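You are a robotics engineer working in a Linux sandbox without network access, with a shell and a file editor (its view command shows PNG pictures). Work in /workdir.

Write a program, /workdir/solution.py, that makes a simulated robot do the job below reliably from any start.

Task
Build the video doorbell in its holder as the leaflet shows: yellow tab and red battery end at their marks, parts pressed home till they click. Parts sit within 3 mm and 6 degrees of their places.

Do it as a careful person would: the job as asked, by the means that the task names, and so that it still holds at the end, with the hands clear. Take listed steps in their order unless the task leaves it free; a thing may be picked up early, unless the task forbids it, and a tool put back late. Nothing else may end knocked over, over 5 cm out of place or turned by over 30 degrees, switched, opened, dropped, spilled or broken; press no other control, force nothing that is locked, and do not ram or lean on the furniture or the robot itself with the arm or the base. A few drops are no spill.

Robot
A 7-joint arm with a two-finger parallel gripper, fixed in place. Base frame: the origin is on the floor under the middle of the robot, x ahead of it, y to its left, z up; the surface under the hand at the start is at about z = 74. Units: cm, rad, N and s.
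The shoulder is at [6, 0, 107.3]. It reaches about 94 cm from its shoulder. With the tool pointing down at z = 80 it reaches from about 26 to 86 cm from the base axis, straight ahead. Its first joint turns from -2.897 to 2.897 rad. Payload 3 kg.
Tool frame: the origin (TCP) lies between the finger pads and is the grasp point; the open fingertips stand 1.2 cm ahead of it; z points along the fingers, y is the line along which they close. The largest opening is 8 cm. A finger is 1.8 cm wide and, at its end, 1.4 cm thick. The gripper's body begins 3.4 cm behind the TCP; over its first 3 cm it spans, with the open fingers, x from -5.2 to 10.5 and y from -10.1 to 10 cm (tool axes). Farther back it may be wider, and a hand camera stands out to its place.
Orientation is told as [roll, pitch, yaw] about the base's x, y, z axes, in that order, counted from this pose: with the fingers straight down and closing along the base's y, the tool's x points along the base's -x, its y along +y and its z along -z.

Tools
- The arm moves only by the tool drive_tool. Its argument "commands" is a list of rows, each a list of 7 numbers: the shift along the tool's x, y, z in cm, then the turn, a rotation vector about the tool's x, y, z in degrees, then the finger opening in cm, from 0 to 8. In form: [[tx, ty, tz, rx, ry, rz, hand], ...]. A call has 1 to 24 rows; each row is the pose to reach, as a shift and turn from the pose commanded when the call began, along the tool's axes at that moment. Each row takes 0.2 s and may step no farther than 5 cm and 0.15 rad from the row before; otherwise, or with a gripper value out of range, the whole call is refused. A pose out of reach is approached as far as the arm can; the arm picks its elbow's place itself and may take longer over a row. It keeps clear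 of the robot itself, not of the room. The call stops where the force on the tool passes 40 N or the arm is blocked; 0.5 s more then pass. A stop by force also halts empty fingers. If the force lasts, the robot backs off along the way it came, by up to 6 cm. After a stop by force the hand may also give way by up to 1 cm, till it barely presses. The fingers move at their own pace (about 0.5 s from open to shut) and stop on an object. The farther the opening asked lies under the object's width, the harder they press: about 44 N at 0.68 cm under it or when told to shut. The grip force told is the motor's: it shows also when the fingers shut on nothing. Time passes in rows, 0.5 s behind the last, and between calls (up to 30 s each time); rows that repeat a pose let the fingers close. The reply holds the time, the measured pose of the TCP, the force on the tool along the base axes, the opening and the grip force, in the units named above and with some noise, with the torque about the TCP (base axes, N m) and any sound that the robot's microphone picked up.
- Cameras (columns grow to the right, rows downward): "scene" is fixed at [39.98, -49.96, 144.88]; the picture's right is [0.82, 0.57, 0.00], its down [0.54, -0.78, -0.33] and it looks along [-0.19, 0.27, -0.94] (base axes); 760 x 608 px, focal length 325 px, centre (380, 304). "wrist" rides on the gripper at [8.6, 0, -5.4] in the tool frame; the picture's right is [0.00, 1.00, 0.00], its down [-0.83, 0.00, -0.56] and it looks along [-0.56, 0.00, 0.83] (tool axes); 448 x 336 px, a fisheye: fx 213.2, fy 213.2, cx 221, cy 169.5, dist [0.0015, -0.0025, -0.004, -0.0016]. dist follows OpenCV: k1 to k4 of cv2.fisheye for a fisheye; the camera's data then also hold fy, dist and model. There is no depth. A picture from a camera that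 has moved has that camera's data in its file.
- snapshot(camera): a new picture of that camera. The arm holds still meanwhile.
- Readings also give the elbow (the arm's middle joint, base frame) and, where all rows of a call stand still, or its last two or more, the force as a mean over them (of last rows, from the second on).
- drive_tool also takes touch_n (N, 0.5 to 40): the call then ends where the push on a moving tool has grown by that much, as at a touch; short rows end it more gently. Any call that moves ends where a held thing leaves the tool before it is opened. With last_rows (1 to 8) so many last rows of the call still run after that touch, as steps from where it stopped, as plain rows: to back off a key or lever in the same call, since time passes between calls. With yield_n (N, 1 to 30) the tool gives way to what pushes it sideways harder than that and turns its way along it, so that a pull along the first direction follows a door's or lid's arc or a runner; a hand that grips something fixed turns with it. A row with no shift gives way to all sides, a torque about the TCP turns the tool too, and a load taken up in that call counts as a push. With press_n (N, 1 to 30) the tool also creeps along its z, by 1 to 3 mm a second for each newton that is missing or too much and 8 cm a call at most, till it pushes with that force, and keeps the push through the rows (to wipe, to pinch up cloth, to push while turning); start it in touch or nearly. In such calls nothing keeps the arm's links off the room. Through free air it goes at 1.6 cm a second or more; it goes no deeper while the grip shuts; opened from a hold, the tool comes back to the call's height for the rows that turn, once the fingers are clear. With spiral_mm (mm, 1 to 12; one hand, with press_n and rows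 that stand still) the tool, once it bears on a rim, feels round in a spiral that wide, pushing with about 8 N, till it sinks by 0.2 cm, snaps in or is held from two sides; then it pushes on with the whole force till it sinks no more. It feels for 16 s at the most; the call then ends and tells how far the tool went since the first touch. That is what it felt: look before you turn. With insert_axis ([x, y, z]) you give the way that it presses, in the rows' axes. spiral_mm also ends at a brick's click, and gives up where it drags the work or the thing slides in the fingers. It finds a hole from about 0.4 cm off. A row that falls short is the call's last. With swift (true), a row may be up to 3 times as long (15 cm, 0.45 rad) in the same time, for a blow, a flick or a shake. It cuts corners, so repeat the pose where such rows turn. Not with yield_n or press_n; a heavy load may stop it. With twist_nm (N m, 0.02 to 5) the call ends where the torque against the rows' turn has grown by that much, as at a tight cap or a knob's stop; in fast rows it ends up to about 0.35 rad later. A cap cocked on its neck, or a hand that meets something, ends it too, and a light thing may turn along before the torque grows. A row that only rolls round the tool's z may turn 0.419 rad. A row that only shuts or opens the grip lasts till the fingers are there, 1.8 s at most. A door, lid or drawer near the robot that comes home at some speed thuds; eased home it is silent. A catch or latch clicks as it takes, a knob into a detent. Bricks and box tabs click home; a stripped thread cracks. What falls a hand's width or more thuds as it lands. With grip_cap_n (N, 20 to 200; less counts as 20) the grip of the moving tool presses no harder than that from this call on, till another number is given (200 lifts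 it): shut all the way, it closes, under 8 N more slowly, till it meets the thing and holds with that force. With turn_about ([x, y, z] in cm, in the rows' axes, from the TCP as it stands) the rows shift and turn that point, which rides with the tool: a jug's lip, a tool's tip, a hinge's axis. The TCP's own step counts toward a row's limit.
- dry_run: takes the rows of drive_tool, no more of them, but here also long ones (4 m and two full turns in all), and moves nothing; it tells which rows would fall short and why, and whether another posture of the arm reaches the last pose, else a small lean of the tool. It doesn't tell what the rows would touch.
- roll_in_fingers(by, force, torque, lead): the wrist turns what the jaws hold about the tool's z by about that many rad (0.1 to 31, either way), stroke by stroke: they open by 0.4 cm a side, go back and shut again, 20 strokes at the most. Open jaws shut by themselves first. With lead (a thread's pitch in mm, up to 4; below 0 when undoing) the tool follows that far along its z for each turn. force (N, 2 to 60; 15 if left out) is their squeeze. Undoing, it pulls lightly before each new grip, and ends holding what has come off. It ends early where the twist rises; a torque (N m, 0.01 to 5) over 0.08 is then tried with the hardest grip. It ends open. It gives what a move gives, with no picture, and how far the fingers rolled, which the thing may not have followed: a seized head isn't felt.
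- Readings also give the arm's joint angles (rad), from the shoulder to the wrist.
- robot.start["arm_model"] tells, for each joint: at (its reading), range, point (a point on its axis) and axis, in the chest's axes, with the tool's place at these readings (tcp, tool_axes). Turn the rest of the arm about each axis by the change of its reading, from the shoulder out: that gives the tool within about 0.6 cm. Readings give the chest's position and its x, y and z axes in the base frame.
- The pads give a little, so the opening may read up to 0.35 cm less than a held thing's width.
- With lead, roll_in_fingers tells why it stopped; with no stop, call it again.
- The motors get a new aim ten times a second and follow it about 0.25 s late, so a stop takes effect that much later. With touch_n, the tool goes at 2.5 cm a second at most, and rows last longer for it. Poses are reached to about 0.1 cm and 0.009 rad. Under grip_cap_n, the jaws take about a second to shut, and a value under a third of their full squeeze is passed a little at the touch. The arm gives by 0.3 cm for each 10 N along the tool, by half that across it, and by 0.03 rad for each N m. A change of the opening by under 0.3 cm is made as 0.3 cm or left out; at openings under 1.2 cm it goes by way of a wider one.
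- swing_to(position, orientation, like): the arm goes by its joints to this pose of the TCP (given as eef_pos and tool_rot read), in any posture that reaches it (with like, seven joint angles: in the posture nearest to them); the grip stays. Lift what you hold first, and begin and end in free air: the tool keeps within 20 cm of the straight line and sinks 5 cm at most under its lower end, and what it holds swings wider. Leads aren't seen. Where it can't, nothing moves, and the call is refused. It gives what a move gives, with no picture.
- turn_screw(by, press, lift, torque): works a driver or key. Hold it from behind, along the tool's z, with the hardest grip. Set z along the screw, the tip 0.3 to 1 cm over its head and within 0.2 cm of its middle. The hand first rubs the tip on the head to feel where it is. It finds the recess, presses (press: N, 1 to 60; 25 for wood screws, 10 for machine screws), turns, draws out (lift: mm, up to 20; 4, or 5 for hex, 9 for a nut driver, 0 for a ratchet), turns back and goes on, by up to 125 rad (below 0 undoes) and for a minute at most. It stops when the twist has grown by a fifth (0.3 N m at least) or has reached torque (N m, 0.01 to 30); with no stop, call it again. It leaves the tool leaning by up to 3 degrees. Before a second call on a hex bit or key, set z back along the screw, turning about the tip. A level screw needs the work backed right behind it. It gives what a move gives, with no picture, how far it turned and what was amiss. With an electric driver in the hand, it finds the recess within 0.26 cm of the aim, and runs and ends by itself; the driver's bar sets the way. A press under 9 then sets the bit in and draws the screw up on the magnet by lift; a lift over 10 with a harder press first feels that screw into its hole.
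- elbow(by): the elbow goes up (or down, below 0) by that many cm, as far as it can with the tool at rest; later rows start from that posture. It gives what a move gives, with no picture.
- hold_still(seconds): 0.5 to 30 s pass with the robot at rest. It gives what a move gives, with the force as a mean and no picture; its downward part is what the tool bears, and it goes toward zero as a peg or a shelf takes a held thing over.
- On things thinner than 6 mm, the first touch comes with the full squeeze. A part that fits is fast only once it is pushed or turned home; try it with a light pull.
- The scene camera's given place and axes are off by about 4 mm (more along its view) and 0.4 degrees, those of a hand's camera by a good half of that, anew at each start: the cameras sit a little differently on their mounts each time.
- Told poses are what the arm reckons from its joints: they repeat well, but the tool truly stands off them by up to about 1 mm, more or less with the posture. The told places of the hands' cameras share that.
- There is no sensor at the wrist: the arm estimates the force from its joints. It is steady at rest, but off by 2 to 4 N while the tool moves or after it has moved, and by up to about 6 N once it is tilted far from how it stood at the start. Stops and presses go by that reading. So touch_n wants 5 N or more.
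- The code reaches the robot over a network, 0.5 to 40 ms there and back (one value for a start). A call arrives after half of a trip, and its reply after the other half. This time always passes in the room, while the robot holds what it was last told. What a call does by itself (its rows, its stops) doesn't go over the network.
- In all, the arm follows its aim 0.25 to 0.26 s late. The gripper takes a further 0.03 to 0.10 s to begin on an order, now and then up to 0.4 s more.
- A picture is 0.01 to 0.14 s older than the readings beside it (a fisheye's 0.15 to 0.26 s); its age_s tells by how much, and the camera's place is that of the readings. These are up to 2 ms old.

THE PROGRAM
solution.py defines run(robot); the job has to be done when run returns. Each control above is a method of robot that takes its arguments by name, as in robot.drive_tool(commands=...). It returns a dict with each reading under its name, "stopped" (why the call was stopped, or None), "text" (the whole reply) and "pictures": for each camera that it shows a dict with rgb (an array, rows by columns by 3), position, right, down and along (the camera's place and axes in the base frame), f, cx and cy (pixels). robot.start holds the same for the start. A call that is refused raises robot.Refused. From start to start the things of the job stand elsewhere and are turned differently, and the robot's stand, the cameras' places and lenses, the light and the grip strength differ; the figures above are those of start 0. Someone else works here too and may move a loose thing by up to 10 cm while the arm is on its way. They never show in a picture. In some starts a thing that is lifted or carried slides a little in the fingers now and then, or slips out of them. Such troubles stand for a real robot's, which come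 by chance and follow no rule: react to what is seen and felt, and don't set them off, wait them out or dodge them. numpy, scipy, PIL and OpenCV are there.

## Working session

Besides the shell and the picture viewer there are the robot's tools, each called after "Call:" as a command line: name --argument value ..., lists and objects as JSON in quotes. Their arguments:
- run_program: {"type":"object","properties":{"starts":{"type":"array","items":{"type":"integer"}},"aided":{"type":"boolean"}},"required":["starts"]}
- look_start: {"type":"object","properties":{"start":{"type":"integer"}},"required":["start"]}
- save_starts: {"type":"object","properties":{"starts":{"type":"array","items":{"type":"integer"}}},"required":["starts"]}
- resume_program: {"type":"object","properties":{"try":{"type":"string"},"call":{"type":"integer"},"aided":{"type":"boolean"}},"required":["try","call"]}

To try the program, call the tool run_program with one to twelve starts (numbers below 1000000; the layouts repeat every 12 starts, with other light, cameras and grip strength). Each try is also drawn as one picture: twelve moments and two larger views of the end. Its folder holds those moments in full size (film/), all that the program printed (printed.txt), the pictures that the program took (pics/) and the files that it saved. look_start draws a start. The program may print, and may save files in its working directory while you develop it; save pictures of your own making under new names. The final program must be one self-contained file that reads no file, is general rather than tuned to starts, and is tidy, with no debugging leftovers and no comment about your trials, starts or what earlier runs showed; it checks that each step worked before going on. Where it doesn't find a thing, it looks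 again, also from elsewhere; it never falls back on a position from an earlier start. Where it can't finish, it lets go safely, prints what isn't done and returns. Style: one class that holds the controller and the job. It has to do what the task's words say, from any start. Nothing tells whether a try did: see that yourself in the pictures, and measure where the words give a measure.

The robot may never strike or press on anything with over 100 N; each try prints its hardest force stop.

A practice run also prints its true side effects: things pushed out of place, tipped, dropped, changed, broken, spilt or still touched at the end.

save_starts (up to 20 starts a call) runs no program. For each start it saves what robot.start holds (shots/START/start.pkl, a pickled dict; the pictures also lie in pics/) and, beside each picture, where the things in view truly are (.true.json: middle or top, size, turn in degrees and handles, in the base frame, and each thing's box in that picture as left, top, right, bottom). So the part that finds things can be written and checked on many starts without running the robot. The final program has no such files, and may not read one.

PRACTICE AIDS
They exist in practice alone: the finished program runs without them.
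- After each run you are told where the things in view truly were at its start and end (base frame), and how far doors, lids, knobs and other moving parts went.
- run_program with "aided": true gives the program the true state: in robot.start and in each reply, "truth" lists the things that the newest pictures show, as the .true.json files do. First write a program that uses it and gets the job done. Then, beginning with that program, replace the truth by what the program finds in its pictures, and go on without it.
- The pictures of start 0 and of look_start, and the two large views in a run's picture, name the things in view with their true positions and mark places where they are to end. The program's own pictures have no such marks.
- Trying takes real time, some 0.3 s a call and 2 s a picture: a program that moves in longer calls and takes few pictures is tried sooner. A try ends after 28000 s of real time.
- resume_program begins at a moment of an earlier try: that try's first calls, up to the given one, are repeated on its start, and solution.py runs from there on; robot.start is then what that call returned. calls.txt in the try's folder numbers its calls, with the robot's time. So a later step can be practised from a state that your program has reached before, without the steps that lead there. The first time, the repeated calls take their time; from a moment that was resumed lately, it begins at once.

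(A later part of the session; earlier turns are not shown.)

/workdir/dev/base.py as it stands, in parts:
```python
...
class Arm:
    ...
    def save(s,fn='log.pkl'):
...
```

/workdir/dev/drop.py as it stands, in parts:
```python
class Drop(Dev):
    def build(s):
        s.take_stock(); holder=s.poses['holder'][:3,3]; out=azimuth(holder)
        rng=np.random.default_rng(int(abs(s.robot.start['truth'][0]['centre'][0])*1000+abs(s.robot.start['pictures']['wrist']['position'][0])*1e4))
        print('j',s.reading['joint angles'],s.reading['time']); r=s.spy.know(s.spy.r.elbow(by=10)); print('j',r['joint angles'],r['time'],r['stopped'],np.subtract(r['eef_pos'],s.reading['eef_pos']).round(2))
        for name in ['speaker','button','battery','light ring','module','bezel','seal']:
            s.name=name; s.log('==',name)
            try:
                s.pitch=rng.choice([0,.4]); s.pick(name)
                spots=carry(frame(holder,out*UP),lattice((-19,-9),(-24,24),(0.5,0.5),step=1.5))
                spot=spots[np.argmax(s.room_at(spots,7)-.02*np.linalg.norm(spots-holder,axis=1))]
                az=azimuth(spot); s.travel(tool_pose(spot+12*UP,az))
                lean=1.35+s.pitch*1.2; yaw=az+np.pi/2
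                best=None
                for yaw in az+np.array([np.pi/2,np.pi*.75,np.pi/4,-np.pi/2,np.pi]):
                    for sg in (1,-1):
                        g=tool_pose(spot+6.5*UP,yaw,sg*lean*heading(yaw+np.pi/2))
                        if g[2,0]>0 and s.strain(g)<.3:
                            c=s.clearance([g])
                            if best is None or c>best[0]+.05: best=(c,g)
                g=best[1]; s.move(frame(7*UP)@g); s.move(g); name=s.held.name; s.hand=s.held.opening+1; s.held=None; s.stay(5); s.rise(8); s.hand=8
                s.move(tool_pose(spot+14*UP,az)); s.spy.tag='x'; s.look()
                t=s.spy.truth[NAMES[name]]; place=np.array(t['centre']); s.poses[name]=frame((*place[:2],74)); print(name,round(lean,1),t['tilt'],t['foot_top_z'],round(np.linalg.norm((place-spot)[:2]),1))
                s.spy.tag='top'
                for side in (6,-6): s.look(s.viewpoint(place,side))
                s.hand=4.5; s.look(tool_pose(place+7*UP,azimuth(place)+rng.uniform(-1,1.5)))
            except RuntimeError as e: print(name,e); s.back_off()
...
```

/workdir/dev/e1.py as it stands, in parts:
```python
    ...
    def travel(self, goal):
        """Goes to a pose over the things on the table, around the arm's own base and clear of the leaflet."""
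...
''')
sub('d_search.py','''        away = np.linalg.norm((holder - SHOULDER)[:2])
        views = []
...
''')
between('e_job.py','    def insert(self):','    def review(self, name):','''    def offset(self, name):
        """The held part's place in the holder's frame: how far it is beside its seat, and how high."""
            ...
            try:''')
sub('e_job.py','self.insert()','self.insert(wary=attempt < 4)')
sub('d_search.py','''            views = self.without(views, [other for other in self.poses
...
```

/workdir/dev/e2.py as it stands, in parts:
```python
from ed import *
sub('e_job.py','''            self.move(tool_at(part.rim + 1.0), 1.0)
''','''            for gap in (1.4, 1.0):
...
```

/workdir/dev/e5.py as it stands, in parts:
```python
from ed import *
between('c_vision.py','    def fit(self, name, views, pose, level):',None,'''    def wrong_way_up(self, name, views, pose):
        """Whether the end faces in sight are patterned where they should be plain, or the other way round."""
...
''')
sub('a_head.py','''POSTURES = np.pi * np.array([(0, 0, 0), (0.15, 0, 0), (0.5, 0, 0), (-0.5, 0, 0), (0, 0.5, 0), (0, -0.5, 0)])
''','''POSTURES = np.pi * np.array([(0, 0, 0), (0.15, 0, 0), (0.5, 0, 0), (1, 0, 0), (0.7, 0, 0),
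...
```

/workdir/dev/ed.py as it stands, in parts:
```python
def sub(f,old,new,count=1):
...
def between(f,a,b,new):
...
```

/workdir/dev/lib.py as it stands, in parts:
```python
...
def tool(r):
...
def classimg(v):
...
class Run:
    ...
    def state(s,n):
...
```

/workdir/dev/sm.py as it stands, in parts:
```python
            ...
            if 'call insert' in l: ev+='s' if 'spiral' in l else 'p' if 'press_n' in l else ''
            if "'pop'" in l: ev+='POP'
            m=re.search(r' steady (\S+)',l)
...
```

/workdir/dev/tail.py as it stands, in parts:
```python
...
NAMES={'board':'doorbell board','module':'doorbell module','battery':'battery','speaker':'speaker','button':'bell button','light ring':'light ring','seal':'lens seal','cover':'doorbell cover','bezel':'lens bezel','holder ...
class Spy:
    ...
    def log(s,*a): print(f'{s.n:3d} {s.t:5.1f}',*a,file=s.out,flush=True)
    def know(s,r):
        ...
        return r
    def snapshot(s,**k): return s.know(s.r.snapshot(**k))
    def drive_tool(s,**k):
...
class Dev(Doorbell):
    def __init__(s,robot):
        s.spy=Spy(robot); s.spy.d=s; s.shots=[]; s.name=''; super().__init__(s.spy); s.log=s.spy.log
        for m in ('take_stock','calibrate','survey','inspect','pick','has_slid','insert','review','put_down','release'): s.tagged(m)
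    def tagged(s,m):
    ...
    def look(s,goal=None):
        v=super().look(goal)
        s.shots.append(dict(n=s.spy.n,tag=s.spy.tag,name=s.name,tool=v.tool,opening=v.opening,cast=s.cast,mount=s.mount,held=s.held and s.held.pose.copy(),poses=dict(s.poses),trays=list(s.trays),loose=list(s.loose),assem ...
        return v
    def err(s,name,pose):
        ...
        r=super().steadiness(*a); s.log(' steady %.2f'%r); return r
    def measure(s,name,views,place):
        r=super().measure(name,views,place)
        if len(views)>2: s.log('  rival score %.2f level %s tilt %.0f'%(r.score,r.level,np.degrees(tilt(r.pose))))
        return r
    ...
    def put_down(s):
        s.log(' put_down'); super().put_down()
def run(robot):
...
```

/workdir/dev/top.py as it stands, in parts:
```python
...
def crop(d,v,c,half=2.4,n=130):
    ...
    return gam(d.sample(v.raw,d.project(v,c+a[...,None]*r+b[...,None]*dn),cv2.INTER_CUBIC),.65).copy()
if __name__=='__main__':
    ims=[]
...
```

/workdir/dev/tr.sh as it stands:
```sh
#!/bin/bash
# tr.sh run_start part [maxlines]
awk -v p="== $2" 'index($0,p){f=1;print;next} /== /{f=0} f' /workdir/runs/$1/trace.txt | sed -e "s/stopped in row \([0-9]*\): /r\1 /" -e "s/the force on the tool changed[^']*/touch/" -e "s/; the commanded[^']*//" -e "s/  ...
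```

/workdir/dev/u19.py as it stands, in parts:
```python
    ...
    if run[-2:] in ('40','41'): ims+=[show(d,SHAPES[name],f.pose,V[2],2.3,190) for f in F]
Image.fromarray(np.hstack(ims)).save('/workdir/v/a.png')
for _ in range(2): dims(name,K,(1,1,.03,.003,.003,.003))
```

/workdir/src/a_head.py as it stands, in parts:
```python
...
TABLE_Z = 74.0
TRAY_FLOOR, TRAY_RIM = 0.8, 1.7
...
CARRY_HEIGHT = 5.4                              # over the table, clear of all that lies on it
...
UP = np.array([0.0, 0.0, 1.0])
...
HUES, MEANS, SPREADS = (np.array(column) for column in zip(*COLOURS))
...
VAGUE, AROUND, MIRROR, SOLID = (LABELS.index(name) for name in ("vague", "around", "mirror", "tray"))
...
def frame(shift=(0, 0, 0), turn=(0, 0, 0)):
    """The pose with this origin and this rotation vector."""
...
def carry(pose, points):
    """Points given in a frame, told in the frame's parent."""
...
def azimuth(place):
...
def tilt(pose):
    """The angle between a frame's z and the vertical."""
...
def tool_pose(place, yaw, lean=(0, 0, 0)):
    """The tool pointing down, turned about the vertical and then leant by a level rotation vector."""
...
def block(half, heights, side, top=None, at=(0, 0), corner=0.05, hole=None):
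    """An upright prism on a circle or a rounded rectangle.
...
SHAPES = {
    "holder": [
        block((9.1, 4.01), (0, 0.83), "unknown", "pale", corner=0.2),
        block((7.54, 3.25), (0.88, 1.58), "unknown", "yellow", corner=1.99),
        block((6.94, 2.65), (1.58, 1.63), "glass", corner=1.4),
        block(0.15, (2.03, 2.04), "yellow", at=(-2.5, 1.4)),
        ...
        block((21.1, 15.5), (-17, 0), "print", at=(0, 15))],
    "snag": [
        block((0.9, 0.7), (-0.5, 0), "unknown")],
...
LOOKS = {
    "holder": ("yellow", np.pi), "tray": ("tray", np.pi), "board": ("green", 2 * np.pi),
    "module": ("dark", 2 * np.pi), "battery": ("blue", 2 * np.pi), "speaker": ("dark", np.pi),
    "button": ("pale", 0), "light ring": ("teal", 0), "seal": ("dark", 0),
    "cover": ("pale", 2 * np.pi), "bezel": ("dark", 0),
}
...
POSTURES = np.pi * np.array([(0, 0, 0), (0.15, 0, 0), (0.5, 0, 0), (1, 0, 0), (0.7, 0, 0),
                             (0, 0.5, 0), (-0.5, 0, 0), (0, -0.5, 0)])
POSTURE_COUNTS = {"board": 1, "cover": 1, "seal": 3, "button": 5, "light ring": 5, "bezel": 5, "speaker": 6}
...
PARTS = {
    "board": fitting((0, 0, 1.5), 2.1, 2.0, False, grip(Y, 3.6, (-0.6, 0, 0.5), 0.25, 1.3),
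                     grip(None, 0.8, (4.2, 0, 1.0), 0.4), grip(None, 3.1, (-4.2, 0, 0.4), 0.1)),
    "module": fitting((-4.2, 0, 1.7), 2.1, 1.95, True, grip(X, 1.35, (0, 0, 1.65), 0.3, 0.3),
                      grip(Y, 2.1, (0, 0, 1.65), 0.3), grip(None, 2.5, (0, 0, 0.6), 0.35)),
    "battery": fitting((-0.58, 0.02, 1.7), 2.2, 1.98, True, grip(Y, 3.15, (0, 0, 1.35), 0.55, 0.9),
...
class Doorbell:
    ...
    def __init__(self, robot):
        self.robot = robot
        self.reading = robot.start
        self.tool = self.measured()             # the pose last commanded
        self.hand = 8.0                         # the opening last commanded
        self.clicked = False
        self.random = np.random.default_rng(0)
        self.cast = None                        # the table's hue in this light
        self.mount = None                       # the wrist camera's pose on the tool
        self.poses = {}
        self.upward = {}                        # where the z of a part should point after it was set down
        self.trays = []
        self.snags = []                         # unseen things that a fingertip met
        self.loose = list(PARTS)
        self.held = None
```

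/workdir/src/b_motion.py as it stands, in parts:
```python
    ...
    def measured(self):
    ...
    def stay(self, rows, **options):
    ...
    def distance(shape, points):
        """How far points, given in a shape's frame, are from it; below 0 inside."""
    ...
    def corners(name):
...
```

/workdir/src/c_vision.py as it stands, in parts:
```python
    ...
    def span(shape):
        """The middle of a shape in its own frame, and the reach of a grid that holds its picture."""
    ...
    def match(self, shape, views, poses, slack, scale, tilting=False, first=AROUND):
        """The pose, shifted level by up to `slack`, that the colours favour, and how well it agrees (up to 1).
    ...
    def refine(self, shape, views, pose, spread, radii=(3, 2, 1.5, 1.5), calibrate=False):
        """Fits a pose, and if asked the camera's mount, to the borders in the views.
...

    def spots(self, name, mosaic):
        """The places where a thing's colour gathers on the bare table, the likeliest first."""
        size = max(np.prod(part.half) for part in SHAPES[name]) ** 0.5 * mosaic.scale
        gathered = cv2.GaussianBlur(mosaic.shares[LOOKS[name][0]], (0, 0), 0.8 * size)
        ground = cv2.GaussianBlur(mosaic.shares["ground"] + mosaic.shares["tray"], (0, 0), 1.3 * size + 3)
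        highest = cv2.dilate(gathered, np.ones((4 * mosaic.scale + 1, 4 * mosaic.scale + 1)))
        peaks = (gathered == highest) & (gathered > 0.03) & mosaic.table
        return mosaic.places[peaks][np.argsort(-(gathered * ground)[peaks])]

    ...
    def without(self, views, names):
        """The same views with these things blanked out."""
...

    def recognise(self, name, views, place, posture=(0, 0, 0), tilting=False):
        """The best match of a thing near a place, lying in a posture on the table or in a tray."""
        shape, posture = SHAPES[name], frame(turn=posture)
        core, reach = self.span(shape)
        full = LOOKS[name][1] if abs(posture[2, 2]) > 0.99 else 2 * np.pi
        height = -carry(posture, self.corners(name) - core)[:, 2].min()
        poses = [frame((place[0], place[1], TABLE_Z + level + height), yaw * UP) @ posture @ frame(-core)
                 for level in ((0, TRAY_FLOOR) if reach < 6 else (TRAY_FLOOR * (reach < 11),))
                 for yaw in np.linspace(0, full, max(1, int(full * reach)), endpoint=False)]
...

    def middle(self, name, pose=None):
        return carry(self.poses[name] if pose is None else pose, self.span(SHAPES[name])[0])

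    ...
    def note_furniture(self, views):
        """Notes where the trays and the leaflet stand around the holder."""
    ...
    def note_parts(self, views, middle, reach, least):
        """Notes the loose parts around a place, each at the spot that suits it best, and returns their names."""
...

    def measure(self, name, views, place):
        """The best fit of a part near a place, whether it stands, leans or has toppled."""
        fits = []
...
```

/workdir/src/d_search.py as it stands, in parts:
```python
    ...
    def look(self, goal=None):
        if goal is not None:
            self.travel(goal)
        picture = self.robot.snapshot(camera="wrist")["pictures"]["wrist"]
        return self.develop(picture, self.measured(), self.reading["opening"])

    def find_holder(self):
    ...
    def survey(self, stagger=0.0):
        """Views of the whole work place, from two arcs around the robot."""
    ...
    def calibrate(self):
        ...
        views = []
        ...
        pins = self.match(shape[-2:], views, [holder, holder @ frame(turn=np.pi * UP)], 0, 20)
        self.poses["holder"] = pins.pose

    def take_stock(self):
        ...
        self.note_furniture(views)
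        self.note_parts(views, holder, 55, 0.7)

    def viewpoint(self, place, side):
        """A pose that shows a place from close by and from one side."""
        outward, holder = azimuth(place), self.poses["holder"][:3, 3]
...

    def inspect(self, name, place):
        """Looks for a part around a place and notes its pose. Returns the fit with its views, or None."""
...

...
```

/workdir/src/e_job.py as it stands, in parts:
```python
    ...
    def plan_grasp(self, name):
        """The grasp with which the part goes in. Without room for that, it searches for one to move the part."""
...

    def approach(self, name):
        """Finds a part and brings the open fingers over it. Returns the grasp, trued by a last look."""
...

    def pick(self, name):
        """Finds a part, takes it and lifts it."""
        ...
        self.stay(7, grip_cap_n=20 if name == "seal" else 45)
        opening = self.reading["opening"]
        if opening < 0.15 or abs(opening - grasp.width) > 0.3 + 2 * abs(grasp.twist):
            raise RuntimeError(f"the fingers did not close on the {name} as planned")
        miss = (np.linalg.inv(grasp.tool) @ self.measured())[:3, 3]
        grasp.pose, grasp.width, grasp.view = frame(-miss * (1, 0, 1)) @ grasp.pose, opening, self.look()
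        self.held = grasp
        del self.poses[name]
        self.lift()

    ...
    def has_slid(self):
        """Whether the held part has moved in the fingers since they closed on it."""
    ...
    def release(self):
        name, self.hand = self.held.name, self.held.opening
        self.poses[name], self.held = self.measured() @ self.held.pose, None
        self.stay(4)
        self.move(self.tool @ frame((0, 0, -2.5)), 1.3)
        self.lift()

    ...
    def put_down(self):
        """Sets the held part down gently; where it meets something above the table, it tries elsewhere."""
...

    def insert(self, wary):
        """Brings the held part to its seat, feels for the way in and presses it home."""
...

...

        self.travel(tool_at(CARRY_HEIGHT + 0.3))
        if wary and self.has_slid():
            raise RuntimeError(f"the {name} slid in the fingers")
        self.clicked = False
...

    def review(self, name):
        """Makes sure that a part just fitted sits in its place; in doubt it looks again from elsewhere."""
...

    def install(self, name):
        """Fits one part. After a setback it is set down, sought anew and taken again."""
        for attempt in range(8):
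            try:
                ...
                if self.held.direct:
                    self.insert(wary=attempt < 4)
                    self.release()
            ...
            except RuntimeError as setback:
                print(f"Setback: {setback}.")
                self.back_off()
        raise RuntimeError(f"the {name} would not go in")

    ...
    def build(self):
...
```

```bash
cd /workdir/dev; cat > e6.py <<'E'
from ed import *
sub('a_head.py','''    "snag": [''','''    "shell": [
        block((6.6, 2.3), (1.5, 2.1), "unknown", corner=1.0, hole=(0.35, 1.5))],
    "snag": [''')
sub('a_head.py','''        self.held = None
''','''        self.held = None
        self.work_views = []                    # the holder as it looked before the present part
        self.setback = None                     # what ended the last attempt
''')
sub('c_vision.py','''    def spots(self, name, mosaic):
        """The places where a thing's colour gathers on the bare table, the likeliest first."""
''','''    def spots(self, name, mosaic, toppled=False):
        """The places where a thing's colour gathers on the bare table, the likeliest first."""
        hues = {LOOKS[name][0], *(("dark", "pale") if toppled else ())}
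''')
sub('c_vision.py','cv2.GaussianBlur(mosaic.shares[LOOKS[name][0]], (0, 0), 0.8 * size)','cv2.GaussianBlur(sum(mosaic.shares[hue] for hue in hues), (0, 0), 0.8 * size)')
between('c_vision.py','    def recognise(self','    def middle(self','''    def changes(self, view, before):
        """A view in which the holder and its parts pass for bare table wherever they look as before."""
        now, then, near = np.log(view.rgb + 8), np.log(before.rgb + 8), np.ones((5, 5))
        now -= np.median((now - then)[view.usable > 0], axis=0)
        changed = np.uint8(np.maximum(now - cv2.dilate(then, near), cv2.erode(then, near) - now).max(2) > 0.18)
        changed = cv2.morphologyEx(cv2.medianBlur(changed, 3), cv2.MORPH_CLOSE, np.ones((7, 7)))
        work = self.without([view], ["holder", "shell", *(set(PARTS) - set(self.loose))])[0].usable < view.usable
        same = work & (cv2.dilate(changed, np.ones((3, 3))) == 0)
        return Record(**{**vars(view), "tones": np.where(same[..., None], np.float32(MEANS[0]), view.tones)})

    def recognise(self, name, views, place, posture=(0, 0, 0), tilting=False, aloft=False):
        """The best match of a thing near a place, lying in a posture on the table, in a tray or, `aloft`, higher."""
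        shape, posture = SHAPES[name], frame(turn=posture)
        core, reach = self.span(shape)
        full = LOOKS[name][1] if abs(posture[2, 2]) > 0.99 else 2 * np.pi
        height = -carry(posture, self.corners(name) - core)[:, 2].min()
        levels = np.arange(0.8, 4.2, 0.8) if aloft else (0, TRAY_FLOOR) if reach < 6 else (TRAY_FLOOR * (reach < 11),)
        poses = [frame((place[0], place[1], TABLE_Z + level + height), yaw * UP) @ posture @ frame(-core)
                 for level in levels for yaw in np.linspace(0, full, max(1, int(full * reach)), endpoint=False)]
        return self.match(shape, views, poses, 0.5 + 0.35 * reach + 1.5 * aloft, min(10, 36 / reach), tilting)

''')
between('c_vision.py','    def measure(self',None,'''    def measure(self, name, views, place, aloft=False):
        """The best fit of a part near a place, whether it stands, leans or has toppled."""
        fits = []
        for posture in POSTURES[:POSTURE_COUNTS.get(name)]:
            for level in (True, False):
                fits.append(self.fit(name, views, self.recognise(name, views, place, posture, not level, aloft).pose, level))
            if np.abs(fits[-1].pose[2, :3]).max() > 0.995:
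                fits.append(self.fit(name, views, fits[-1].pose, level=True))
            best = max(fits, key=lambda fit: fit.score)
            if best.score > 1.7 and tilt(best.pose) < 0.1:
                break
        self.fits = fits
        return best
''')
sub('d_search.py','''            self.travel(goal)
        picture''','''            self.travel(goal)
            if abs(self.reading["joint angles"][2]) > 0.6:
                self.reading = self.robot.elbow(by=10)
        picture''')
sub('d_search.py','''        self.poses["holder"] = pins.pose
''','''        self.poses["holder"] = self.poses["shell"] = pins.pose
''')
sub('d_search.py','''        self.note_parts(views, holder, 55, 0.7)

    def viewpoint''','''        self.note_parts(views, holder, 55, 0.7)
        self.work_views = self.look_at(holder, 5)

    def viewpoint''')
between('d_search.py','    def inspect(self',None,'''    def look_at(self, place, spread):
        """Two views of a place, from the nearer side first."""
        self.hand = 8.0
        nearer = np.sign(azimuth(self.tool[:3, 3]) - azimuth(place)) or 1
        return [self.look(self.viewpoint(place, side * nearer)) for side in (spread, -spread)]

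    def best_fit(self, name, views, spots, aloft=False):
        """A part's best fit at any of some spots, with its views, or None if none will do."""
        best = None
        for spot in spots:
            fit = self.measure(name, views, spot, aloft)
            if fit.score > (best.score if best else 0.9):
                best, fit.views, fit.aloft = fit, views, aloft
            if fit.score > 1.4:
                break
        return best

    def unclaimed(self, name, spots):
        """The spots at which no other part is known to lie."""
        places = [self.middle(other) for other in self.loose if other != name and other in self.poses]
        return [spot for spot in spots if all(np.linalg.norm((spot - place)[:2]) > 1.5 for place in places)]

    def inspect(self, name, place):
        """Looks for a part on the table around a place, and again from over it if it lies off to one side."""
        for _ in range(3):
            views = self.look_at(place, 6)
            noted = self.note_parts(views, place, 14, 1.0)
            others = [other for other in self.poses if other != name and (other in noted or other not in self.loose)]
            views = self.without(views, others)
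            spots = self.unclaimed(name, self.spots(name, self.mosaic(views, place, 14), toppled=True))
            found = self.best_fit(name, views, [self.middle(name)] if name in noted else spots[:3])
            if not found:
                return None
            found.others, seen_at = others, self.middle(name, found.pose)
            if np.linalg.norm((seen_at - place)[:2]) < 3:
                return found
            place = seen_at
        return None

    def inspect_work(self, name):
        """Looks for a part that lies on the holder, by what has changed there."""
        self.hand = 8.0
        others = [other for other in self.poses if other != name]
        views = self.without([self.changes(self.look(before.tool), before) for before in self.work_views],
                             {"leaflet", *self.loose} - {name})
        spots = self.spots(name, self.mosaic(views, self.poses["holder"][:3, 3], 14), toppled=True)
        over = self.distance(SHAPES["holder"], carry(np.linalg.inv(self.poses["holder"]), spots) * (1, 1, 0)) < 1
        found = self.best_fit(name, views, self.unclaimed(name, spots[over])[:2], aloft=True)
        if found:
            found.others = others
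        return found

    def search(self, name):
        """Surveys the work place anew and follows up what may be the part."""
        self.poses.pop(name, None)
        views, holder = self.survey(self.random.uniform(0, 8)), self.poses["holder"][:3, 3]
        self.note_furniture(views)
        noted = self.note_parts(views, holder, 55, 0.7)
        leads = [self.middle(name)] if name in noted else []
        claimed = [other for other in self.poses if other != name and (other in noted or other not in self.loose)]
        mosaic = self.mosaic(self.without(views, claimed), holder, 55)
        leads += self.unclaimed(name, self.spots(name, mosaic, toppled=True))[:4]
        return next(filter(None, (self.inspect(name, place) for place in leads)), None)

    def locate(self, name):
        """Finds a part: where it was last seen, else on the holder, else anywhere."""
        found = self.inspect(name, self.middle(name)) if name in self.poses else None
        if not found or found.score < 1.3:
            found = max(filter(None, [found, self.inspect_work(name)]), key=lambda fit: fit.score, default=None)
        found = found or self.search(name)
        if not found:
            raise RuntimeError(f"the {name} is not in sight")
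        self.poses[name] = found.pose
        return found
''')
between('e_job.py','    def approach(self','    def pick(self','''    def doubt(self, sign):
        """Ends an attempt on a sign of trouble in the pictures, unless the same sign ended the attempt before."""
        repeated, self.setback = sign == self.setback, None
        if not repeated:
            raise RuntimeError(sign)

    def approach(self, name):
        """Finds a part and brings the open fingers over it. Returns the grasp, trued by a last look."""
        found = self.locate(name)
        views, fit = found.views, found
        for _ in range(3):
            grasp, planned = self.plan_grasp(name), self.poses[name]
            self.hand = grasp.opening
            view = self.look(grasp.tool @ frame((0, 0, -6.5)))
            if found.aloft:
                grasp.direct = False
                break
            views = [*views, *self.without([view], found.others)]
            fit = self.fit(name, views, planned, fit.level)
            if self.refine(SHAPES[name], [view], fit.pose, np.full(6, 1e-3), (2,))[1] < 0.35:
                self.doubt(f"the {name} is not where it was")
            rival = self.measure(name, views, self.middle(name, fit.pose)) if fit.score < 1.7 else fit
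            if rival.score < fit.score + 0.05:
                self.poses[name], grasp.tool = fit.pose, fit.pose @ np.linalg.inv(planned) @ grasp.tool
                break
            self.poses[name], fit = rival.pose, rival
        return grasp

''')
sub('d_search.py','''        others = [other for other in self.poses if other != name]
        views = self.without([self.changes''','''        views = self.without([self.changes''')
sub('d_search.py','''        found = self.best_fit(name, views, self.unclaimed(name, spots[over])[:2], aloft=True)
        if found:
            found.others = others
        return found
''','''        return self.best_fit(name, views, self.unclaimed(name, spots[over])[:2], aloft=True)
''')
sub('e_job.py','''        opening = self.reading["opening"]
        if opening < 0.15 or abs(opening - grasp.width) > 0.3 + 2 * abs(grasp.twist):
''','''        opening, play = self.reading["opening"], 0.3 + 2 * abs(grasp.twist)
        if not max(0.15, grasp.width - play if grasp.direct else 0.4 * grasp.width) < opening < grasp.width + play:
''')
sub('e_job.py','''        self.held = grasp
        del self.poses[name]
''','''        self.held, self.upward[name] = grasp, UP
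        del self.poses[name]
''')
sub('e_job.py','''        self.poses[name], self.held = self.measured() @ self.held.pose, None
''','''        self.poses[name], self.held = self.measured() @ self.held.pose, None
        self.upward[name] = self.poses[name][:3, 2]
''')
sub('e_job.py','def insert(self, wary):','def insert(self):')
sub('e_job.py','''        if wary and self.has_slid():
            raise RuntimeError(f"the {name} slid in the fingers")''','''        if self.has_slid():
            self.doubt(f"the {name} slid in the fingers")''')
sub('e_job.py','self.insert(wary=attempt < 4)','self.insert()')
sub('e_job.py','for attempt in range(8):','for _ in range(14):')
sub('e_job.py','''                print(f"Setback: {setback}.")
''','''                print(f"Setback: {setback}.")
                self.setback = str(setback)
''')
between('e_job.py','    def review(self','    def install(self','''    def sits(self, name, views):
        """Whether the views show a part in its seat."""
        shape, seat = SHAPES[name], self.seat(name)
        pose = self.refine(shape, views, seat, (0.2, 0.2, 0.2, 0.05, 0.05, 0.05))[0]
        agreement = self.match(shape, views, [pose], 0, min(16, 100 / self.span(shape)[1]), first=SOLID).agreement
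        return agreement > 0.35 and np.linalg.norm((pose - seat)[:3, 3]) < 0.4 and tilt(pose) < 0.13

    def review(self, name):
        """Makes sure that a part just fitted sits in its place; in doubt it looks again from elsewhere."""
        place = self.seat(name)[:3, 3]
        views = self.look_at(place, 5)
        if PARTS[name].clicks and not self.clicked:
            raise RuntimeError(f"the {name} came loose")
        sideways = (tool_pose((*place[:2], TABLE_Z + 10), azimuth(place) + turn) for turn in (np.pi / 2, -np.pi / 2))
        if not (self.sits(name, views) or self.sits(name, [self.look(stand) for stand in sideways])):
            raise RuntimeError(f"the {name} does not sit in its place")
        self.poses[name], self.work_views = self.seat(name), views

''')
E
python e6.py; python - <<'E'
s=open('/workdir/dev/tail.py').read()
s=s.replace("""    def snapshot(s,**k):""","""    def elbow(s,**k):
        r=s.know(s.r.elbow(**k)); s.log('   elbow',r['joint angles'][2],r['stopped'] or ''); return r
    def snapshot(s,**k):""")
s=s.replace("'survey','inspect',","'survey','inspect','inspect_work',")
s=s.replace("""    def measure(s,name,views,place):
        r=super().measure(name,views,place)""","""    def inspect_work(s,name):
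        r=super().inspect_work(name)
        s.log(' inspect_work',r and f'score {r.score:.2f} z {r.pose[2,3]-74:.2f} tilt {np.degrees(tilt(r.pose)):.0f} '+s.err(name,r.pose)); return r
    def measure(s,name,views,place,*a):
        r=super().measure(name,views,place,*a)""")
s=s.replace("assembly=s.poses.get('holder'),","assembly=s.poses.get('holder'),upward=dict(s.upward),")
s=s.replace("""        s.log(' put_down'); super().put_down()""","""        n=s.held.name; super().put_down(); s.log(' put_down tilt %.0f'%np.degrees(tilt(s.poses[n])),'lowest %.2f'%(carry(s.poses[n],s.corners(n))[:,2].min()-74))""")
open('/workdir/dev/tail.py','w').write(s)
s=open('/workdir/dev/sm.py').read()
s=s.replace("""            if "'pop'" in l""","""            if 'inspect_work' in l and 'call' not in l: ev+='W' if 'score' in l else 'w'
            if 'DROP' in l: ev+='v'
            m=re.search(r'inspect.* true tilt (\\d+)',l)
            if m and int(m[1])>35: ev+=f'<{m[1]}>'
            if "'pop'" in l""")
open('/workdir/dev/sm.py','w').write(s)
E
cat > stress.py <<'E'

class Stress(Dev):
    """lets each part fall once over the assembly"""
    done=set()
    def insert(s):
        name=s.held.name
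        if not hasattr(s,'rng'): s.rng=np.random.default_rng(int(abs(s.robot.start['pictures']['wrist']['rgb'].astype(int).sum())))
        if name not in s.done and s.rng.random()<PROB:
            s.done.add(name); seat=s.seat(name); off=np.r_[s.rng.uniform(-1,1,2)*(3.5,2.5),CARRY_HEIGHT+.3-PARTS[name].seat[2]]
            g=seat@frame(off,(0,0,s.rng.uniform(-.3,.3)))@np.linalg.inv(s.held.pose); s.travel(g); s.log(' DROP',off.round(1))
            s.hand=s.held.opening; s.held=None; s.stay(5); s.poses[name]=frame((*s.tool[:2,3],TABLE_Z)); raise RuntimeError('dropped')
        super().insert()
PROB=.6
def run(robot):
    d=Stress(robot); t=time.time()
    try: d.build()
    except Exception: print(traceback.format_exc()[-700:])
    d.log('end',round(time.time()-t),'s real',round(time.process_time()),'cpu')
    pickle.dump((d.shots,d.spy.calls),open('log.pkl','wb'))
E
python build.py tail stress
```

```text
1408 lines
```

Call:
run_program --starts '[49,53,56,55]' --aided true

```text
start 49: the program ran to its end; ended at 2474 s after 845 calls; force stops 0; side effects: none; picture: runs/021_start49/film.png
truly, at the start (base frame, cm): doorbell board middle [61.0, 21.8, 75.5], turned 67.0 degrees; speaker middle [59.7, 31.2, 75.6], turned -26.0 degrees; light ring middle [75.7, -21.5, 75.2], turned -11.0 degrees; lens seal middle [57.7, -30.6, 75.6], turned 38.0 degrees; doorbell module middle [48.3, -0.7, 75.0], turned 48.0 degrees; battery middle [42.2, 27.5, 74.8], turned -134.0 degrees; bell button middle [39.5, -6.3, 74.9], turned 95.0 degrees; doorbell cover middle [64.4, -25.3, 76.0], turned -93.0 degrees; lens bezel middle [63.0, 14.9, 75.3], turned -104.0 degrees; kit tray middle [60.8, -26.5, 74.8], turned -90.0 degrees
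truly, at the end (base frame, cm): doorbell board middle [60.8, -2.1, 76.2], turned -90.0 degrees; speaker middle [62.0, -5.9, 76.9], turned -162.0 degrees; light ring middle [75.7, -21.5, 75.2], turned -11.0 degrees; lens seal middle [57.7, -30.6, 75.6], turned 38.0 degrees; doorbell module middle [60.8, 2.2, 76.7], turned -91.0 degrees; battery middle [60.8, -1.4, 76.6], turned -90.0 degrees; bell button middle [39.5, -6.3, 74.9], turned 95.0 degrees; doorbell cover middle [64.4, -25.3, 76.0], turned -93.0 degrees; lens bezel middle [62.9, 14.8, 75.3], turned -104.0 degrees
Setback: dropped.
Setback: dropped.
Setback: the speaker is not in sight.
Setback: the fingers did not close on the speaker as planned.
Setback: the speaker is not in sight.
Setback: the fingers did not close on the speaker as planned.
Setback: the speaker is not in sight.
Setback: the speaker is not where it was.
Setback: the fingers did not close on the speaker as planned.
Setback: the speaker is not where it was.
Setback: the fingers did not close on the speaker as planned.
Setback: the speaker is not in sight.
Setback: the speaker is not in sight.
Setback: the arm was stopped on its way.
Setback: the fingers did not close on the speaker as planned.
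Stopped: the speaker would not go in. Not fitted: speaker, button, light ring, seal, cover, bezel.

start 53: the program ran to its end; ended at 1196 s after 660 calls; force stops 0; side effects: bell bezel is still touched; picture: runs/021_start53/film.png
truly, at the start (base frame, cm): doorbell board middle [68.5, 9.4, 76.4], turned -96.0 degrees; speaker middle [45.8, 25.9, 74.8], turned 47.0 degrees; light ring middle [36.0, -31.0, 75.2], turned 8.0 degrees; lens seal middle [42.8, -26.4, 74.8], turned 163.0 degrees; doorbell module middle [48.3, -10.1, 75.0], turned 129.0 degrees; battery middle [59.7, 30.6, 75.6], turned 6.0 degrees; bell button middle [46.7, -4.2, 74.9], turned -20.0 degrees; doorbell cover middle [65.4, -31.8, 76.0], turned -95.0 degrees; lens bezel middle [60.0, 21.6, 75.3], turned 5.0 degrees; kit tray middle [62.0, 21.0, 74.8], turned -94.0 degrees
truly, at the end (base frame, cm): doorbell module middle [60.9, -2.8, 76.7], turned -89.0 degrees; bell button middle [60.9, -11.2, 77.3], turned -84.0 degrees; doorbell cover middle [60.8, -7.0, 76.9], turned -90.0 degrees; lens bezel middle [47.1, 1.5, 93.3], turned 128.0 degrees; doorbell shell middle [60.8, -7.0, 75.4], turned -90.0 degrees; kit tray middle [62.0, 21.0, 74.8], turned -94.0 degrees; leaflet middle [85.6, -1.1, 87.3], turned -86.0 degrees; kit tray middle [61.8, -32.9, 74.8], turned -92.0 degrees
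Setback: dropped.
Setback: dropped.
Setback: dropped.
Setback: dropped.
Setback: dropped.
Setback: dropped.
Setback: dropped.
Setback: dropped.
Setback: the bezel did not go home.
Setback: the bezel did not go home.
Setback: the arm was stopped on its way.
Setback: the arm was stopped on its way.
Setback: the arm was stopped on its way.
Setback: the arm was stopped on its way.
Setback: the arm was stopped on its way.
Setback: the arm was stopped on its way.
Stopped: the bezel would not go in. Not fitted: bezel.

start 56: the program ran to its end; ended at 910 s after 404 calls; force stops 0; side effects: none; picture: runs/021_start56/film.png
truly, at the start (base frame, cm): doorbell board middle [59.4, 23.9, 76.0], turned -9.0 degrees; speaker middle [49.5, 12.6, 74.8], turned 143.0 degrees; light ring middle [47.4, -3.9, 75.2], turned 117.0 degrees; lens seal middle [58.3, -45.3, 74.8], turned -140.0 degrees; doorbell module middle [68.9, 2.4, 75.0], turned 146.0 degrees; battery middle [66.9, 16.5, 75.6], turned -102.0 degrees; bell button middle [50.0, 1.3, 74.9], turned 150.0 degrees; doorbell cover middle [58.4, -25.3, 76.0], turned 154.0 degrees; lens bezel middle [48.7, 7.2, 74.5], turned -21.0 degrees; kit tray middle [59.9, -25.4, 74.8], turned -90.0 degrees; doorbell shell middle [60.8, -2.0, 75.4], turned -90.0 degrees
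truly, at the end (base frame, cm): doorbell board middle [60.8, -2.1, 76.2], turned -90.0 degrees; speaker middle [60.5, -4.0, 76.5], turned -90.0 degrees; light ring middle [47.4, -3.9, 75.2], turned 117.0 degrees; lens seal middle [58.3, -45.3, 74.8], turned -140.0 degrees; doorbell module middle [60.9, 2.1, 76.7], turned -91.0 degrees; battery middle [60.9, -1.5, 76.6], turned -90.0 degrees; bell button middle [60.8, -11.8, 75.7], turned -174.0 degrees; doorbell cover middle [58.7, -25.3, 76.0], turned 154.0 degrees; lens bezel middle [48.7, 7.2, 74.5], turned -21.0 degrees; doorbell shell middle [60.8, -2.0, 75.4], turned -90.0 degrees; leaflet middle [86.3, -11.0, 87.3], turned -86.0 degrees; kit tray middle [64.2, 25.8, 74.8], turned -93.0 degrees; kit tray middle [60.4, -25.4, 74.8], turned -91.0 degrees
Setback: dropped.
Setback: dropped.
Setback: dropped.
Setback: a finger met something beside the button.
Setback: a finger met something beside the button.
Setback: a finger met something beside the button.
Setback: there is no room to take the button.
Setback: there is no room to take the button.
Setback: there is no room to take the button.
Setback: there is no room to take the button.
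Setback: there is no room to take the button.
Setback: there is no room to take the button.
Setback: there is no room to take the button.
Setback: there is no room to take the button.
Setback: there is no room to take the button.
Setback: there is no room to take the button.
Stopped: the button would not go in. Not fitted: button, light ring, seal, cover, bezel.

start 55: the program ran to its end; ended at 1638 s after 756 calls; force stops 0; side effects: none; picture: runs/021_start55/film.png
truly, at the start (base frame, cm): doorbell board middle [21.7, 48.4, 76.4], turned 81.0 degrees; speaker middle [49.7, 57.4, 74.8], turned 119.0 degrees; light ring middle [76.5, 20.6, 76.0], turned 91.0 degrees; lens seal middle [36.5, 34.5, 74.8], turned -52.0 degrees; doorbell module middle [53.6, 51.1, 75.0], turned 57.0 degrees; battery middle [11.3, 65.4, 74.8], turned 116.0 degrees; bell button middle [40.8, 39.7, 74.9], turned -153.0 degrees; doorbell cover middle [61.3, 18.6, 76.0], turned 156.0 degrees; lens bezel middle [41.2, 66.3, 74.5], turned 179.0 degrees; doorbell shell middle [47.9, 45.1, 75.4], turned -45.0 degrees; kit tray middle [67.0, 22.7, 74.8], turned -15.0 degrees; kit tray middle [27.5, 56.8, 74.8], turned -49.0 degrees
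truly, at the end (base frame, cm): doorbell board middle [47.9, 45.2, 76.2], turned -45.0 degrees; speaker middle [48.0, 44.5, 78.2], turned 132.0 degrees; light ring middle [76.5, 20.6, 76.0], turned 91.0 degrees; lens seal middle [36.5, 34.5, 74.8], turned -52.0 degrees; doorbell module middle [45.0, 48.2, 76.7], turned -44.0 degrees; battery middle [47.5, 45.6, 76.6], turned -45.0 degrees; bell button middle [40.8, 39.7, 74.9], turned -153.0 degrees; doorbell cover middle [61.3, 18.6, 76.0], turned 156.0 degrees; lens bezel middle [41.2, 66.3, 74.5], turned 179.0 degrees; doorbell shell middle [47.9, 45.2, 75.4], turned -45.0 degrees; leaflet middle [64.4, 68.5, 87.3], turned -44.0 degrees; kit tray middle [27.5, 56.8, 74.8], turned -49.0 degrees; kit tray middle [67.0, 22.7, 74.8], turned -15.0 degrees
Setback: dropped.
Setback: the fingers did not close on the battery as planned.
Setback: dropped.
Setback: the speaker is not in sight.
Setback: the speaker is not in sight.
Setback: the speaker is not in sight.
Setback: the speaker is not in sight.
Setback: the speaker is not in sight.
Setback: the speaker is not in sight.
Setback: the speaker is not in sight.
Setback: the speaker is not in sight.
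Setback: the speaker is not in sight.
Setback: the speaker is not in sight.
Setback: the speaker is not in sight.
Setback: the arm was stopped on its way.
Setback: the speaker is not in sight.
Stopped: the speaker would not go in. Not fitted: speaker, button, light ring, seal, cover, bezel.
```

```bash
cd /workdir/dev; python sm.py 021; for s in 49 53 56 55; do grep -h -A6 DROP ../runs/021_start$s/trace.txt | grep -E "DROP|inspect" | grep -v call | cut -c10-130 | tr '\n' ';' | sed 's/; *DROP/\nDROP/g; s/  */ /g' | cut -c1-260; echo; done
```

```text
021_start49 2474.1s boa:D mod:Dv!X W?DDsp bat:Dp spe:Dv!X w?!sight w<102>n!close w?!sight w<102>n!close w?!sight w<102>n!moved w<102>n!close w<102>n!moved w<102>n!close w?!sight w?!sight w<102>?#n!X <102>wn!close 
021_start53 1195.6s boa:nDv!X WDD mod:Dv!X WDDp bat:nDv!X WDDp spe:Dv!X D but:Dv!X WnDp lig:D sea:Dv!X <180>D cov:Dv!X Dp bez:Dv!X <180>Dpp!home <180>Dpp!home <180>n<180>n<180>n<179>n<180>n!X !X !X !X !X !X !X 
021_start55 1637.7s boa:D mod:Dv!X WDDp bat:D!close Dp spe:Dv!X w?!sight w?!sight w?!sight w?!sight w?!sight w?!sight w?!sight w?!sight w?!sight w?!sight w?!sight w#!X ?w?!sight 
021_start56 910.2s boa:D mod:Dp bat:Dv!X WDDp spe:Dv!X <90>n<90>nD but:Dv!X <62>w??n!snag <62>w??n!snag <62>w??n!snag <61>w?!room <61>w?!room <61>w?!room <61>?!room <61>?!room <61>w?!room <61>w?!room <61>w?!room <61>w?!room <61>w?!room 
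 DROP [ 0.7 -0.4 4. ]; inspect [60.4 1.5] None; inspect_work score 0.93 z 1.82 tilt 0 [err 0.2 0.3 -0.2 y14 true tilt 15]
DROP [-0.7 1. 4. ]; inspect [61.6 -3.4] None; inspect_work None; inspect [ 22.8 -48.4] None; inspect [ 20.2 -27. ] None;

 DROP [-2.6 -0.4 4.2]; inspect [60.3 -4. ] None; inspect_work score 1.32 z 2.18 tilt 0 [err -0.0 -0.0 0.0 y1 true tilt 0]
DROP [-1.9 1.7 4. ]; inspect [62.4 -1. ] None; inspect_work score 1.04 z 2.13 tilt 0 [err -0.1 -0.1 -0.0 y-0 true tilt 0]
DROP [-0.1 1.6 4. ]; inspect [62.4 -6.3] None; inspect_work score 1.61 z 2.15 tilt 4 [err 0.0 -0.0 0.1 y0 true tilt 0]
DROP [-0.6 -2.4 4. ]; inspect [58.2 -8.5] score 1.67 level True z 0.04 tilt 0 [err 0.0 -0.0 0.1 y0 true tilt 0]
DROP [-0.4 -1.5 3.3]; inspect [ 59.3 -10.9] None; inspect_work score 1.14 z 2.08 tilt 16 [err 0.1 -0.2 -0.0 y0 true tilt 23]
DROP [-0.2 -2.1 3.6]; inspect [60.1 -3. ] score 1.62 level True z 0.02 tilt 0 [err 0.1 -0.0 0.0 y0 true tilt 180]
DROP [ 1.6 -2.2 4. ]; inspect [58.7 -8.6] score 1.77 level False z 0.88 tilt 20 [err 0.0 -0.0 0.1 y0 true tilt 19]
DROP [-2.8 0.5 1.8]; inspect [61.3 -0. ] score 1.55 level True z -0.18 tilt 0 [err -0.1 -0.1 -0.2 y0 true tilt 180];

 DROP [ 0.7 -0.3 4. ]; inspect [60.5 -2. ] None; inspect_work score 1.64 z 2.21 tilt 11 [err -0.1 0.1 0.0 y-1 true tilt 11]
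DROP [ 2.9 -0.6 4. ]; inspect [59.9 -7. ] score 1.80 level True z 1.10 tilt 90 [err 0.0 0.1 0.0 y180 true tilt 90]
DROP [-0.9 1. 3.3]; inspect [61.7 -5.2] score 1.17 level False z 2.02 tilt 129 [err 0.4 0.3 -0.3 y0 true tilt 62]; inspect_work None;

 DROP [3.4 0.3 4. ]; inspect [47.6 45.9] None; inspect_work score 1.25 z 1.75 tilt 0 [err 0.0 -0.0 0.0 y-1 true tilt 0]
DROP [-1.5 0. 4. ]; inspect [48.2 44.4] None; inspect_work None; inspect [40.6 -4.6] None; inspect [-7.1 35.1] None;
```

```bash
cd /workdir/dev; ./tr.sh 021_start56 button 22 | tail -16; ./tr.sh 021_start53 bezel 44 | tail -36; grep -h -B1 "!!.*stopped on" ../runs/021_start{49,55}/trace.txt | cut -c1-200
```

```text
264 467.7 inspect_work None
266 485.4 rival score 1.06 level False tilt 126
268 497.7 rival score 1.16 level False tilt 123
270 510.5 rival score 1.18 level True tilt 90
272 519.6 call pick {'touch_n': 7} ['r5 touch'] F [ 0. 1. -0.] z 3.20 o 2.94 
274 522.0 call pick {'touch_n': 7} ['r4 touch'] F [-0. -0. -1.] z 3.21 o 2.94 
274 522.0 pick direct False cost 8.1 lean 33 pitch 90 strain 0.0 room 0.29 kind 0 [err 0.0 0.1 0.2 y0 true tilt 62] o 2.94
274 522.0 !! pick a finger met something beside the button
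281 531.8 inspect [ 60.8 -12.1] score 1.10 level False z 2.17 tilt 118 [err 0.1 0.1 0.0 y0 true tilt 62]
285 540.4 inspect_work None
287 555.3 rival score 1.20 level False tilt 120
289 562.2 call pick {'touch_n': 7} ['r4 touch'] F [-0. 0. -0.] z 3.33 o 2.81 
291 564.5 call pick {'touch_n': 7} ['r3 touch'] F [-1. 1. 0.] z 3.32 o 2.81 
291 564.5 pick direct False cost 13.3 lean 33 pitch 85 strain 0.0 room 0.04 kind 0 [err 0.1 0.1 0.0 y0 true tilt 62] o 2.81
291 564.5 !! pick a finger met something beside the button
298 574.3 inspect [ 60.7 -11.7] score 1.20 level False z 2.35 tilt 123 [err 0.0 0.1 0.1 y0 true tilt 62]
506 940.5 pick direct True cost 0.1 lean 0 pitch 0 strain 0.0 room 0.54 kind 0 [err -0.1 -0.1 -0.2 y0 true tilt 180] o 3.19
508 942.5 steady 1.00
511 947.1 call insert {'touch_n': 6} ['r9 touch'] F [0. 1. 1.] z 5.71 o 3.19 
511 947.1 at h 3.86 xy -0.05 0.04 F 1
512 950.0 call insert {'press_n': 28, 'insert_axis': [-0.012110895680096627, 0.15470206196060246, 0.9878869359552052]} [] F [-6. 3. 29.] z 5.57 o 3.23 
512 950.0 at h 3.72 xy -0.06 0.07 F 29
513 951.1 at h 3.73 xy -0.05 0.07 F 8
517 957.8 call insert {'touch_n': 6} ['r11 touch'] F [ 0. -1. 0.] z 5.59 o 3.23 
517 957.8 at h 3.74 xy -0.04 0.08 F 0
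518 960.7 call insert {'press_n': 28, 'insert_axis': [-0.010691521968906175, 0.15478689076481694, 0.9878900292063629]} [] F [-5. -1. 29.] z 5.55 o 3.23 
518 960.7 at h 3.70 xy -0.04 0.11 F 29
519 961.8 at h 3.70 xy -0.04 0.11 F 6
520 963.5 !! insert the bezel did not go home
523 970.2 call put_down {'touch_n': 5} ['r13 touch'] F [-0. -1. -1.] z 1.45 o 3.19 
526 974.3 put_down tilt 0 lowest -0.05
530 979.7 inspect [48.9 -5.5] score 1.83 level True z -0.18 tilt 0 [err 0.0 -0.0 -0.2 y0 true tilt 180]
537 989.1 pick direct True cost 0.0 lean 0 pitch 0 strain 0.0 room 0.54 kind 0 [err 0.0 -0.0 -0.2 y0 true tilt 180] o 3.19
539 992.4 steady 1.00
542 997.0 call insert {'touch_n': 6} ['r9 touch'] F [-1. -0. -0.] z 5.68 o 3.19 
542 997.0 at h 3.86 xy -0.03 0.03 F -0
543 1000.0 call insert {'press_n': 28, 'insert_axis': [-0.011007003414028972, 0.1597066354643972, 0.987103153912744]} [] F [-6. -2. 28.] z 5.54 o 3.19 
543 1000.0 at h 3.72 xy -0.00 0.03 F 28
544 1001.0 at h 3.72 xy -0.01 0.02 F 4
548 1007.4 call insert {'touch_n': 6} ['r10 touch'] F [-0. -0. 1.] z 5.56 o 3.19 
548 1007.4 at h 3.74 xy 0.01 0.03 F 1
549 1010.4 call insert {'press_n': 28, 'insert_axis': [-0.008161135785604354, 0.15766502216422212, 0.9874589290945952]} [] F [-6. -0. 30.] z 5.54 o 3.19 
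549 1010.4 at h 3.72 xy 0.01 0.05 F 30
550 1011.5 at h 3.73 xy 0.01 0.01 F 6
551 1013.2 !! insert the bezel did not go home
554 1019.7 call put_down {'touch_n': 5} ['r13 touch'] F [-2. -2. 1.] z 1.44 o 3.19 
557 1023.6 put_down tilt 0 lowest -0.03
561 1029.1 inspect [48.9 -5.5] score 1.72 level True z 1.17 tilt 180 [err 0.0 -0.1 0.0 y0 true tilt 180]
568 1045.0 pick direct False cost 10.3 lean 0 pitch 180 strain 0.0 room 0.31 kind 0 [err 0.0 -0.1 0.0 y0 true tilt 180] o 3.23
572 1052.2 call put_down {'touch_n': 5} ['r14 touch'] F [ 1. -2. -1.] z 1.45 o 3.23 
575 1056.3 put_down tilt 180 lowest 0.13
579 1060.2 inspect [48.9 -5.5] score 1.87 level True z 1.19 tilt 180 [err 0.0 -0.0 0.0 y0 true tilt 180]
826 2402.4  pick direct False cost 4.5 lean 49 pitch 13 strain 0.0 room 0.45 kind 0 [err -53.1 -51.2 -1.3 y-116 true tilt 102] o 3.26
826 2402.4 !! pick the arm was stopped on its way
--
705 1527.6    call inspect {} ["row 2 (row 2: the arm would meet the robot's body; short by 1.0 cm and 0.0 rad)"] F [ 1.  1. -1.] z 10.44 o 7.99 
705 1527.6 !! inspect the arm was stopped on its way
```

```bash
cd /workdir/dev; export OMP_NUM_THREADS=1 OPENBLAS_NUM_THREADS=1; grep -m3 -B2 "!!.*stopped on" ../runs/021_start53/trace.txt | cut -c1-200; grep -m2 "<\|true tilt 102" ../runs/021_start49/trace.txt | cut -c1-150; cat > u22.py <<'E'
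from up import *
def work(R,name,k=0):
    S=[x for x in R.shots if x['name']==name and x['tag']=='inspect_work'][2*k:2*k+2]; d=R.state(S[0]['n'])
    ref=[x for x in R.shots if x['n']<S[0]['n'] and x['tag'] in('review','take_stock')]
    B=[R.view(d,min(ref[-4:],key=lambda r:np.abs(r['tool']-x['tool']).sum())['n']) for x in S]
    t=[t for x in S for t in x['truth'] if t['name']==NAMES[name]][0]
    return d,[R.view(d,x['n']) for x in S],B,t
if __name__=='__main__':
  rows=[]
  for run,name in (('021_start49','speaker'),('021_start55','speaker'),('021_start56','button'),('021_start49','module')):
    R=Run(run); d,V,B,t=work(R,name); c=np.array(t['centre']); ims=[]
    for v,b in zip(V,B):
        w=d.changes(v,b); ims+=[crop(d,b,c,3.5,150),crop(d,v,c,3.5,150)]; w.raw=classimg(w); ims.append(crop(d,w,c,3.5,150))
    rows.append(np.hstack(ims))
  R=Run('021_start49'); x=[x for x in R.shots if x['name']=='speaker' and x['tag']=='pick'][2]
  im=np.vstack(rows); p=cv2.resize(R.pic(x['n'])['rgb'],(300,225)); print(x['tool'][:3,3],x['poses']['speaker'][:3,3])
  Image.fromarray(np.hstack([im,np.pad(p,((0,375),(0,0),(0,0)))])).save('/workdir/v/a.png')
E
python u22.py
```

```text
651 1183.3    call put_down {'touch_n': 5} ['row 4 (row 4: joint 6 at its end (1 is at the shoulder); short by 0.3 cm and 0.0 rad)'] F [-0. -1.  0.] z 5.11 o 3.27 
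653 1186.4    call put_down {} ['row 4 (row 4: joint 6 at its end (1 is at the shoulder); short by 1.5 cm and 0.0 rad)'] F [-1. -0. -2.] z 7.64 o 3.27 
653 1186.4 !! put_down the arm was stopped on its way
654 1187.6    call put_down {} ['row 2 (row 2: joint 6 at its end (1 is at the shoulder); short by 0.6 cm and 0.0 rad)'] F [ 1. -1. -3.] z 7.76 o 3.27 
654 1187.6 !! put_down the arm was stopped on its way
655 1188.8    call put_down {} ['row 2 (row 2: joint 6 at its end (1 is at the shoulder); short by 0.6 cm and 0.017 rad)'] F [-2. -2. -1.] z 7.83 o 3.27 
655 1188.8 !! put_down the arm was stopped on its way
271 619.6  inspect [  6.5 -56.4] score 1.06 level True z 1.29 tilt 90 [err -55.3 -52.3 -1.6 y140 true tilt 102]
276 660.6  pick direct False cost 5.9 lean 26 pitch 64 strain 0.0 room 0.31 kind 0 [err -55.3 -52.3 -1.6 y140 true tilt 102] o 0.0
[  5.59 -61.62  81.54] [  6.87896108 -57.40818719  75.28753978]
```

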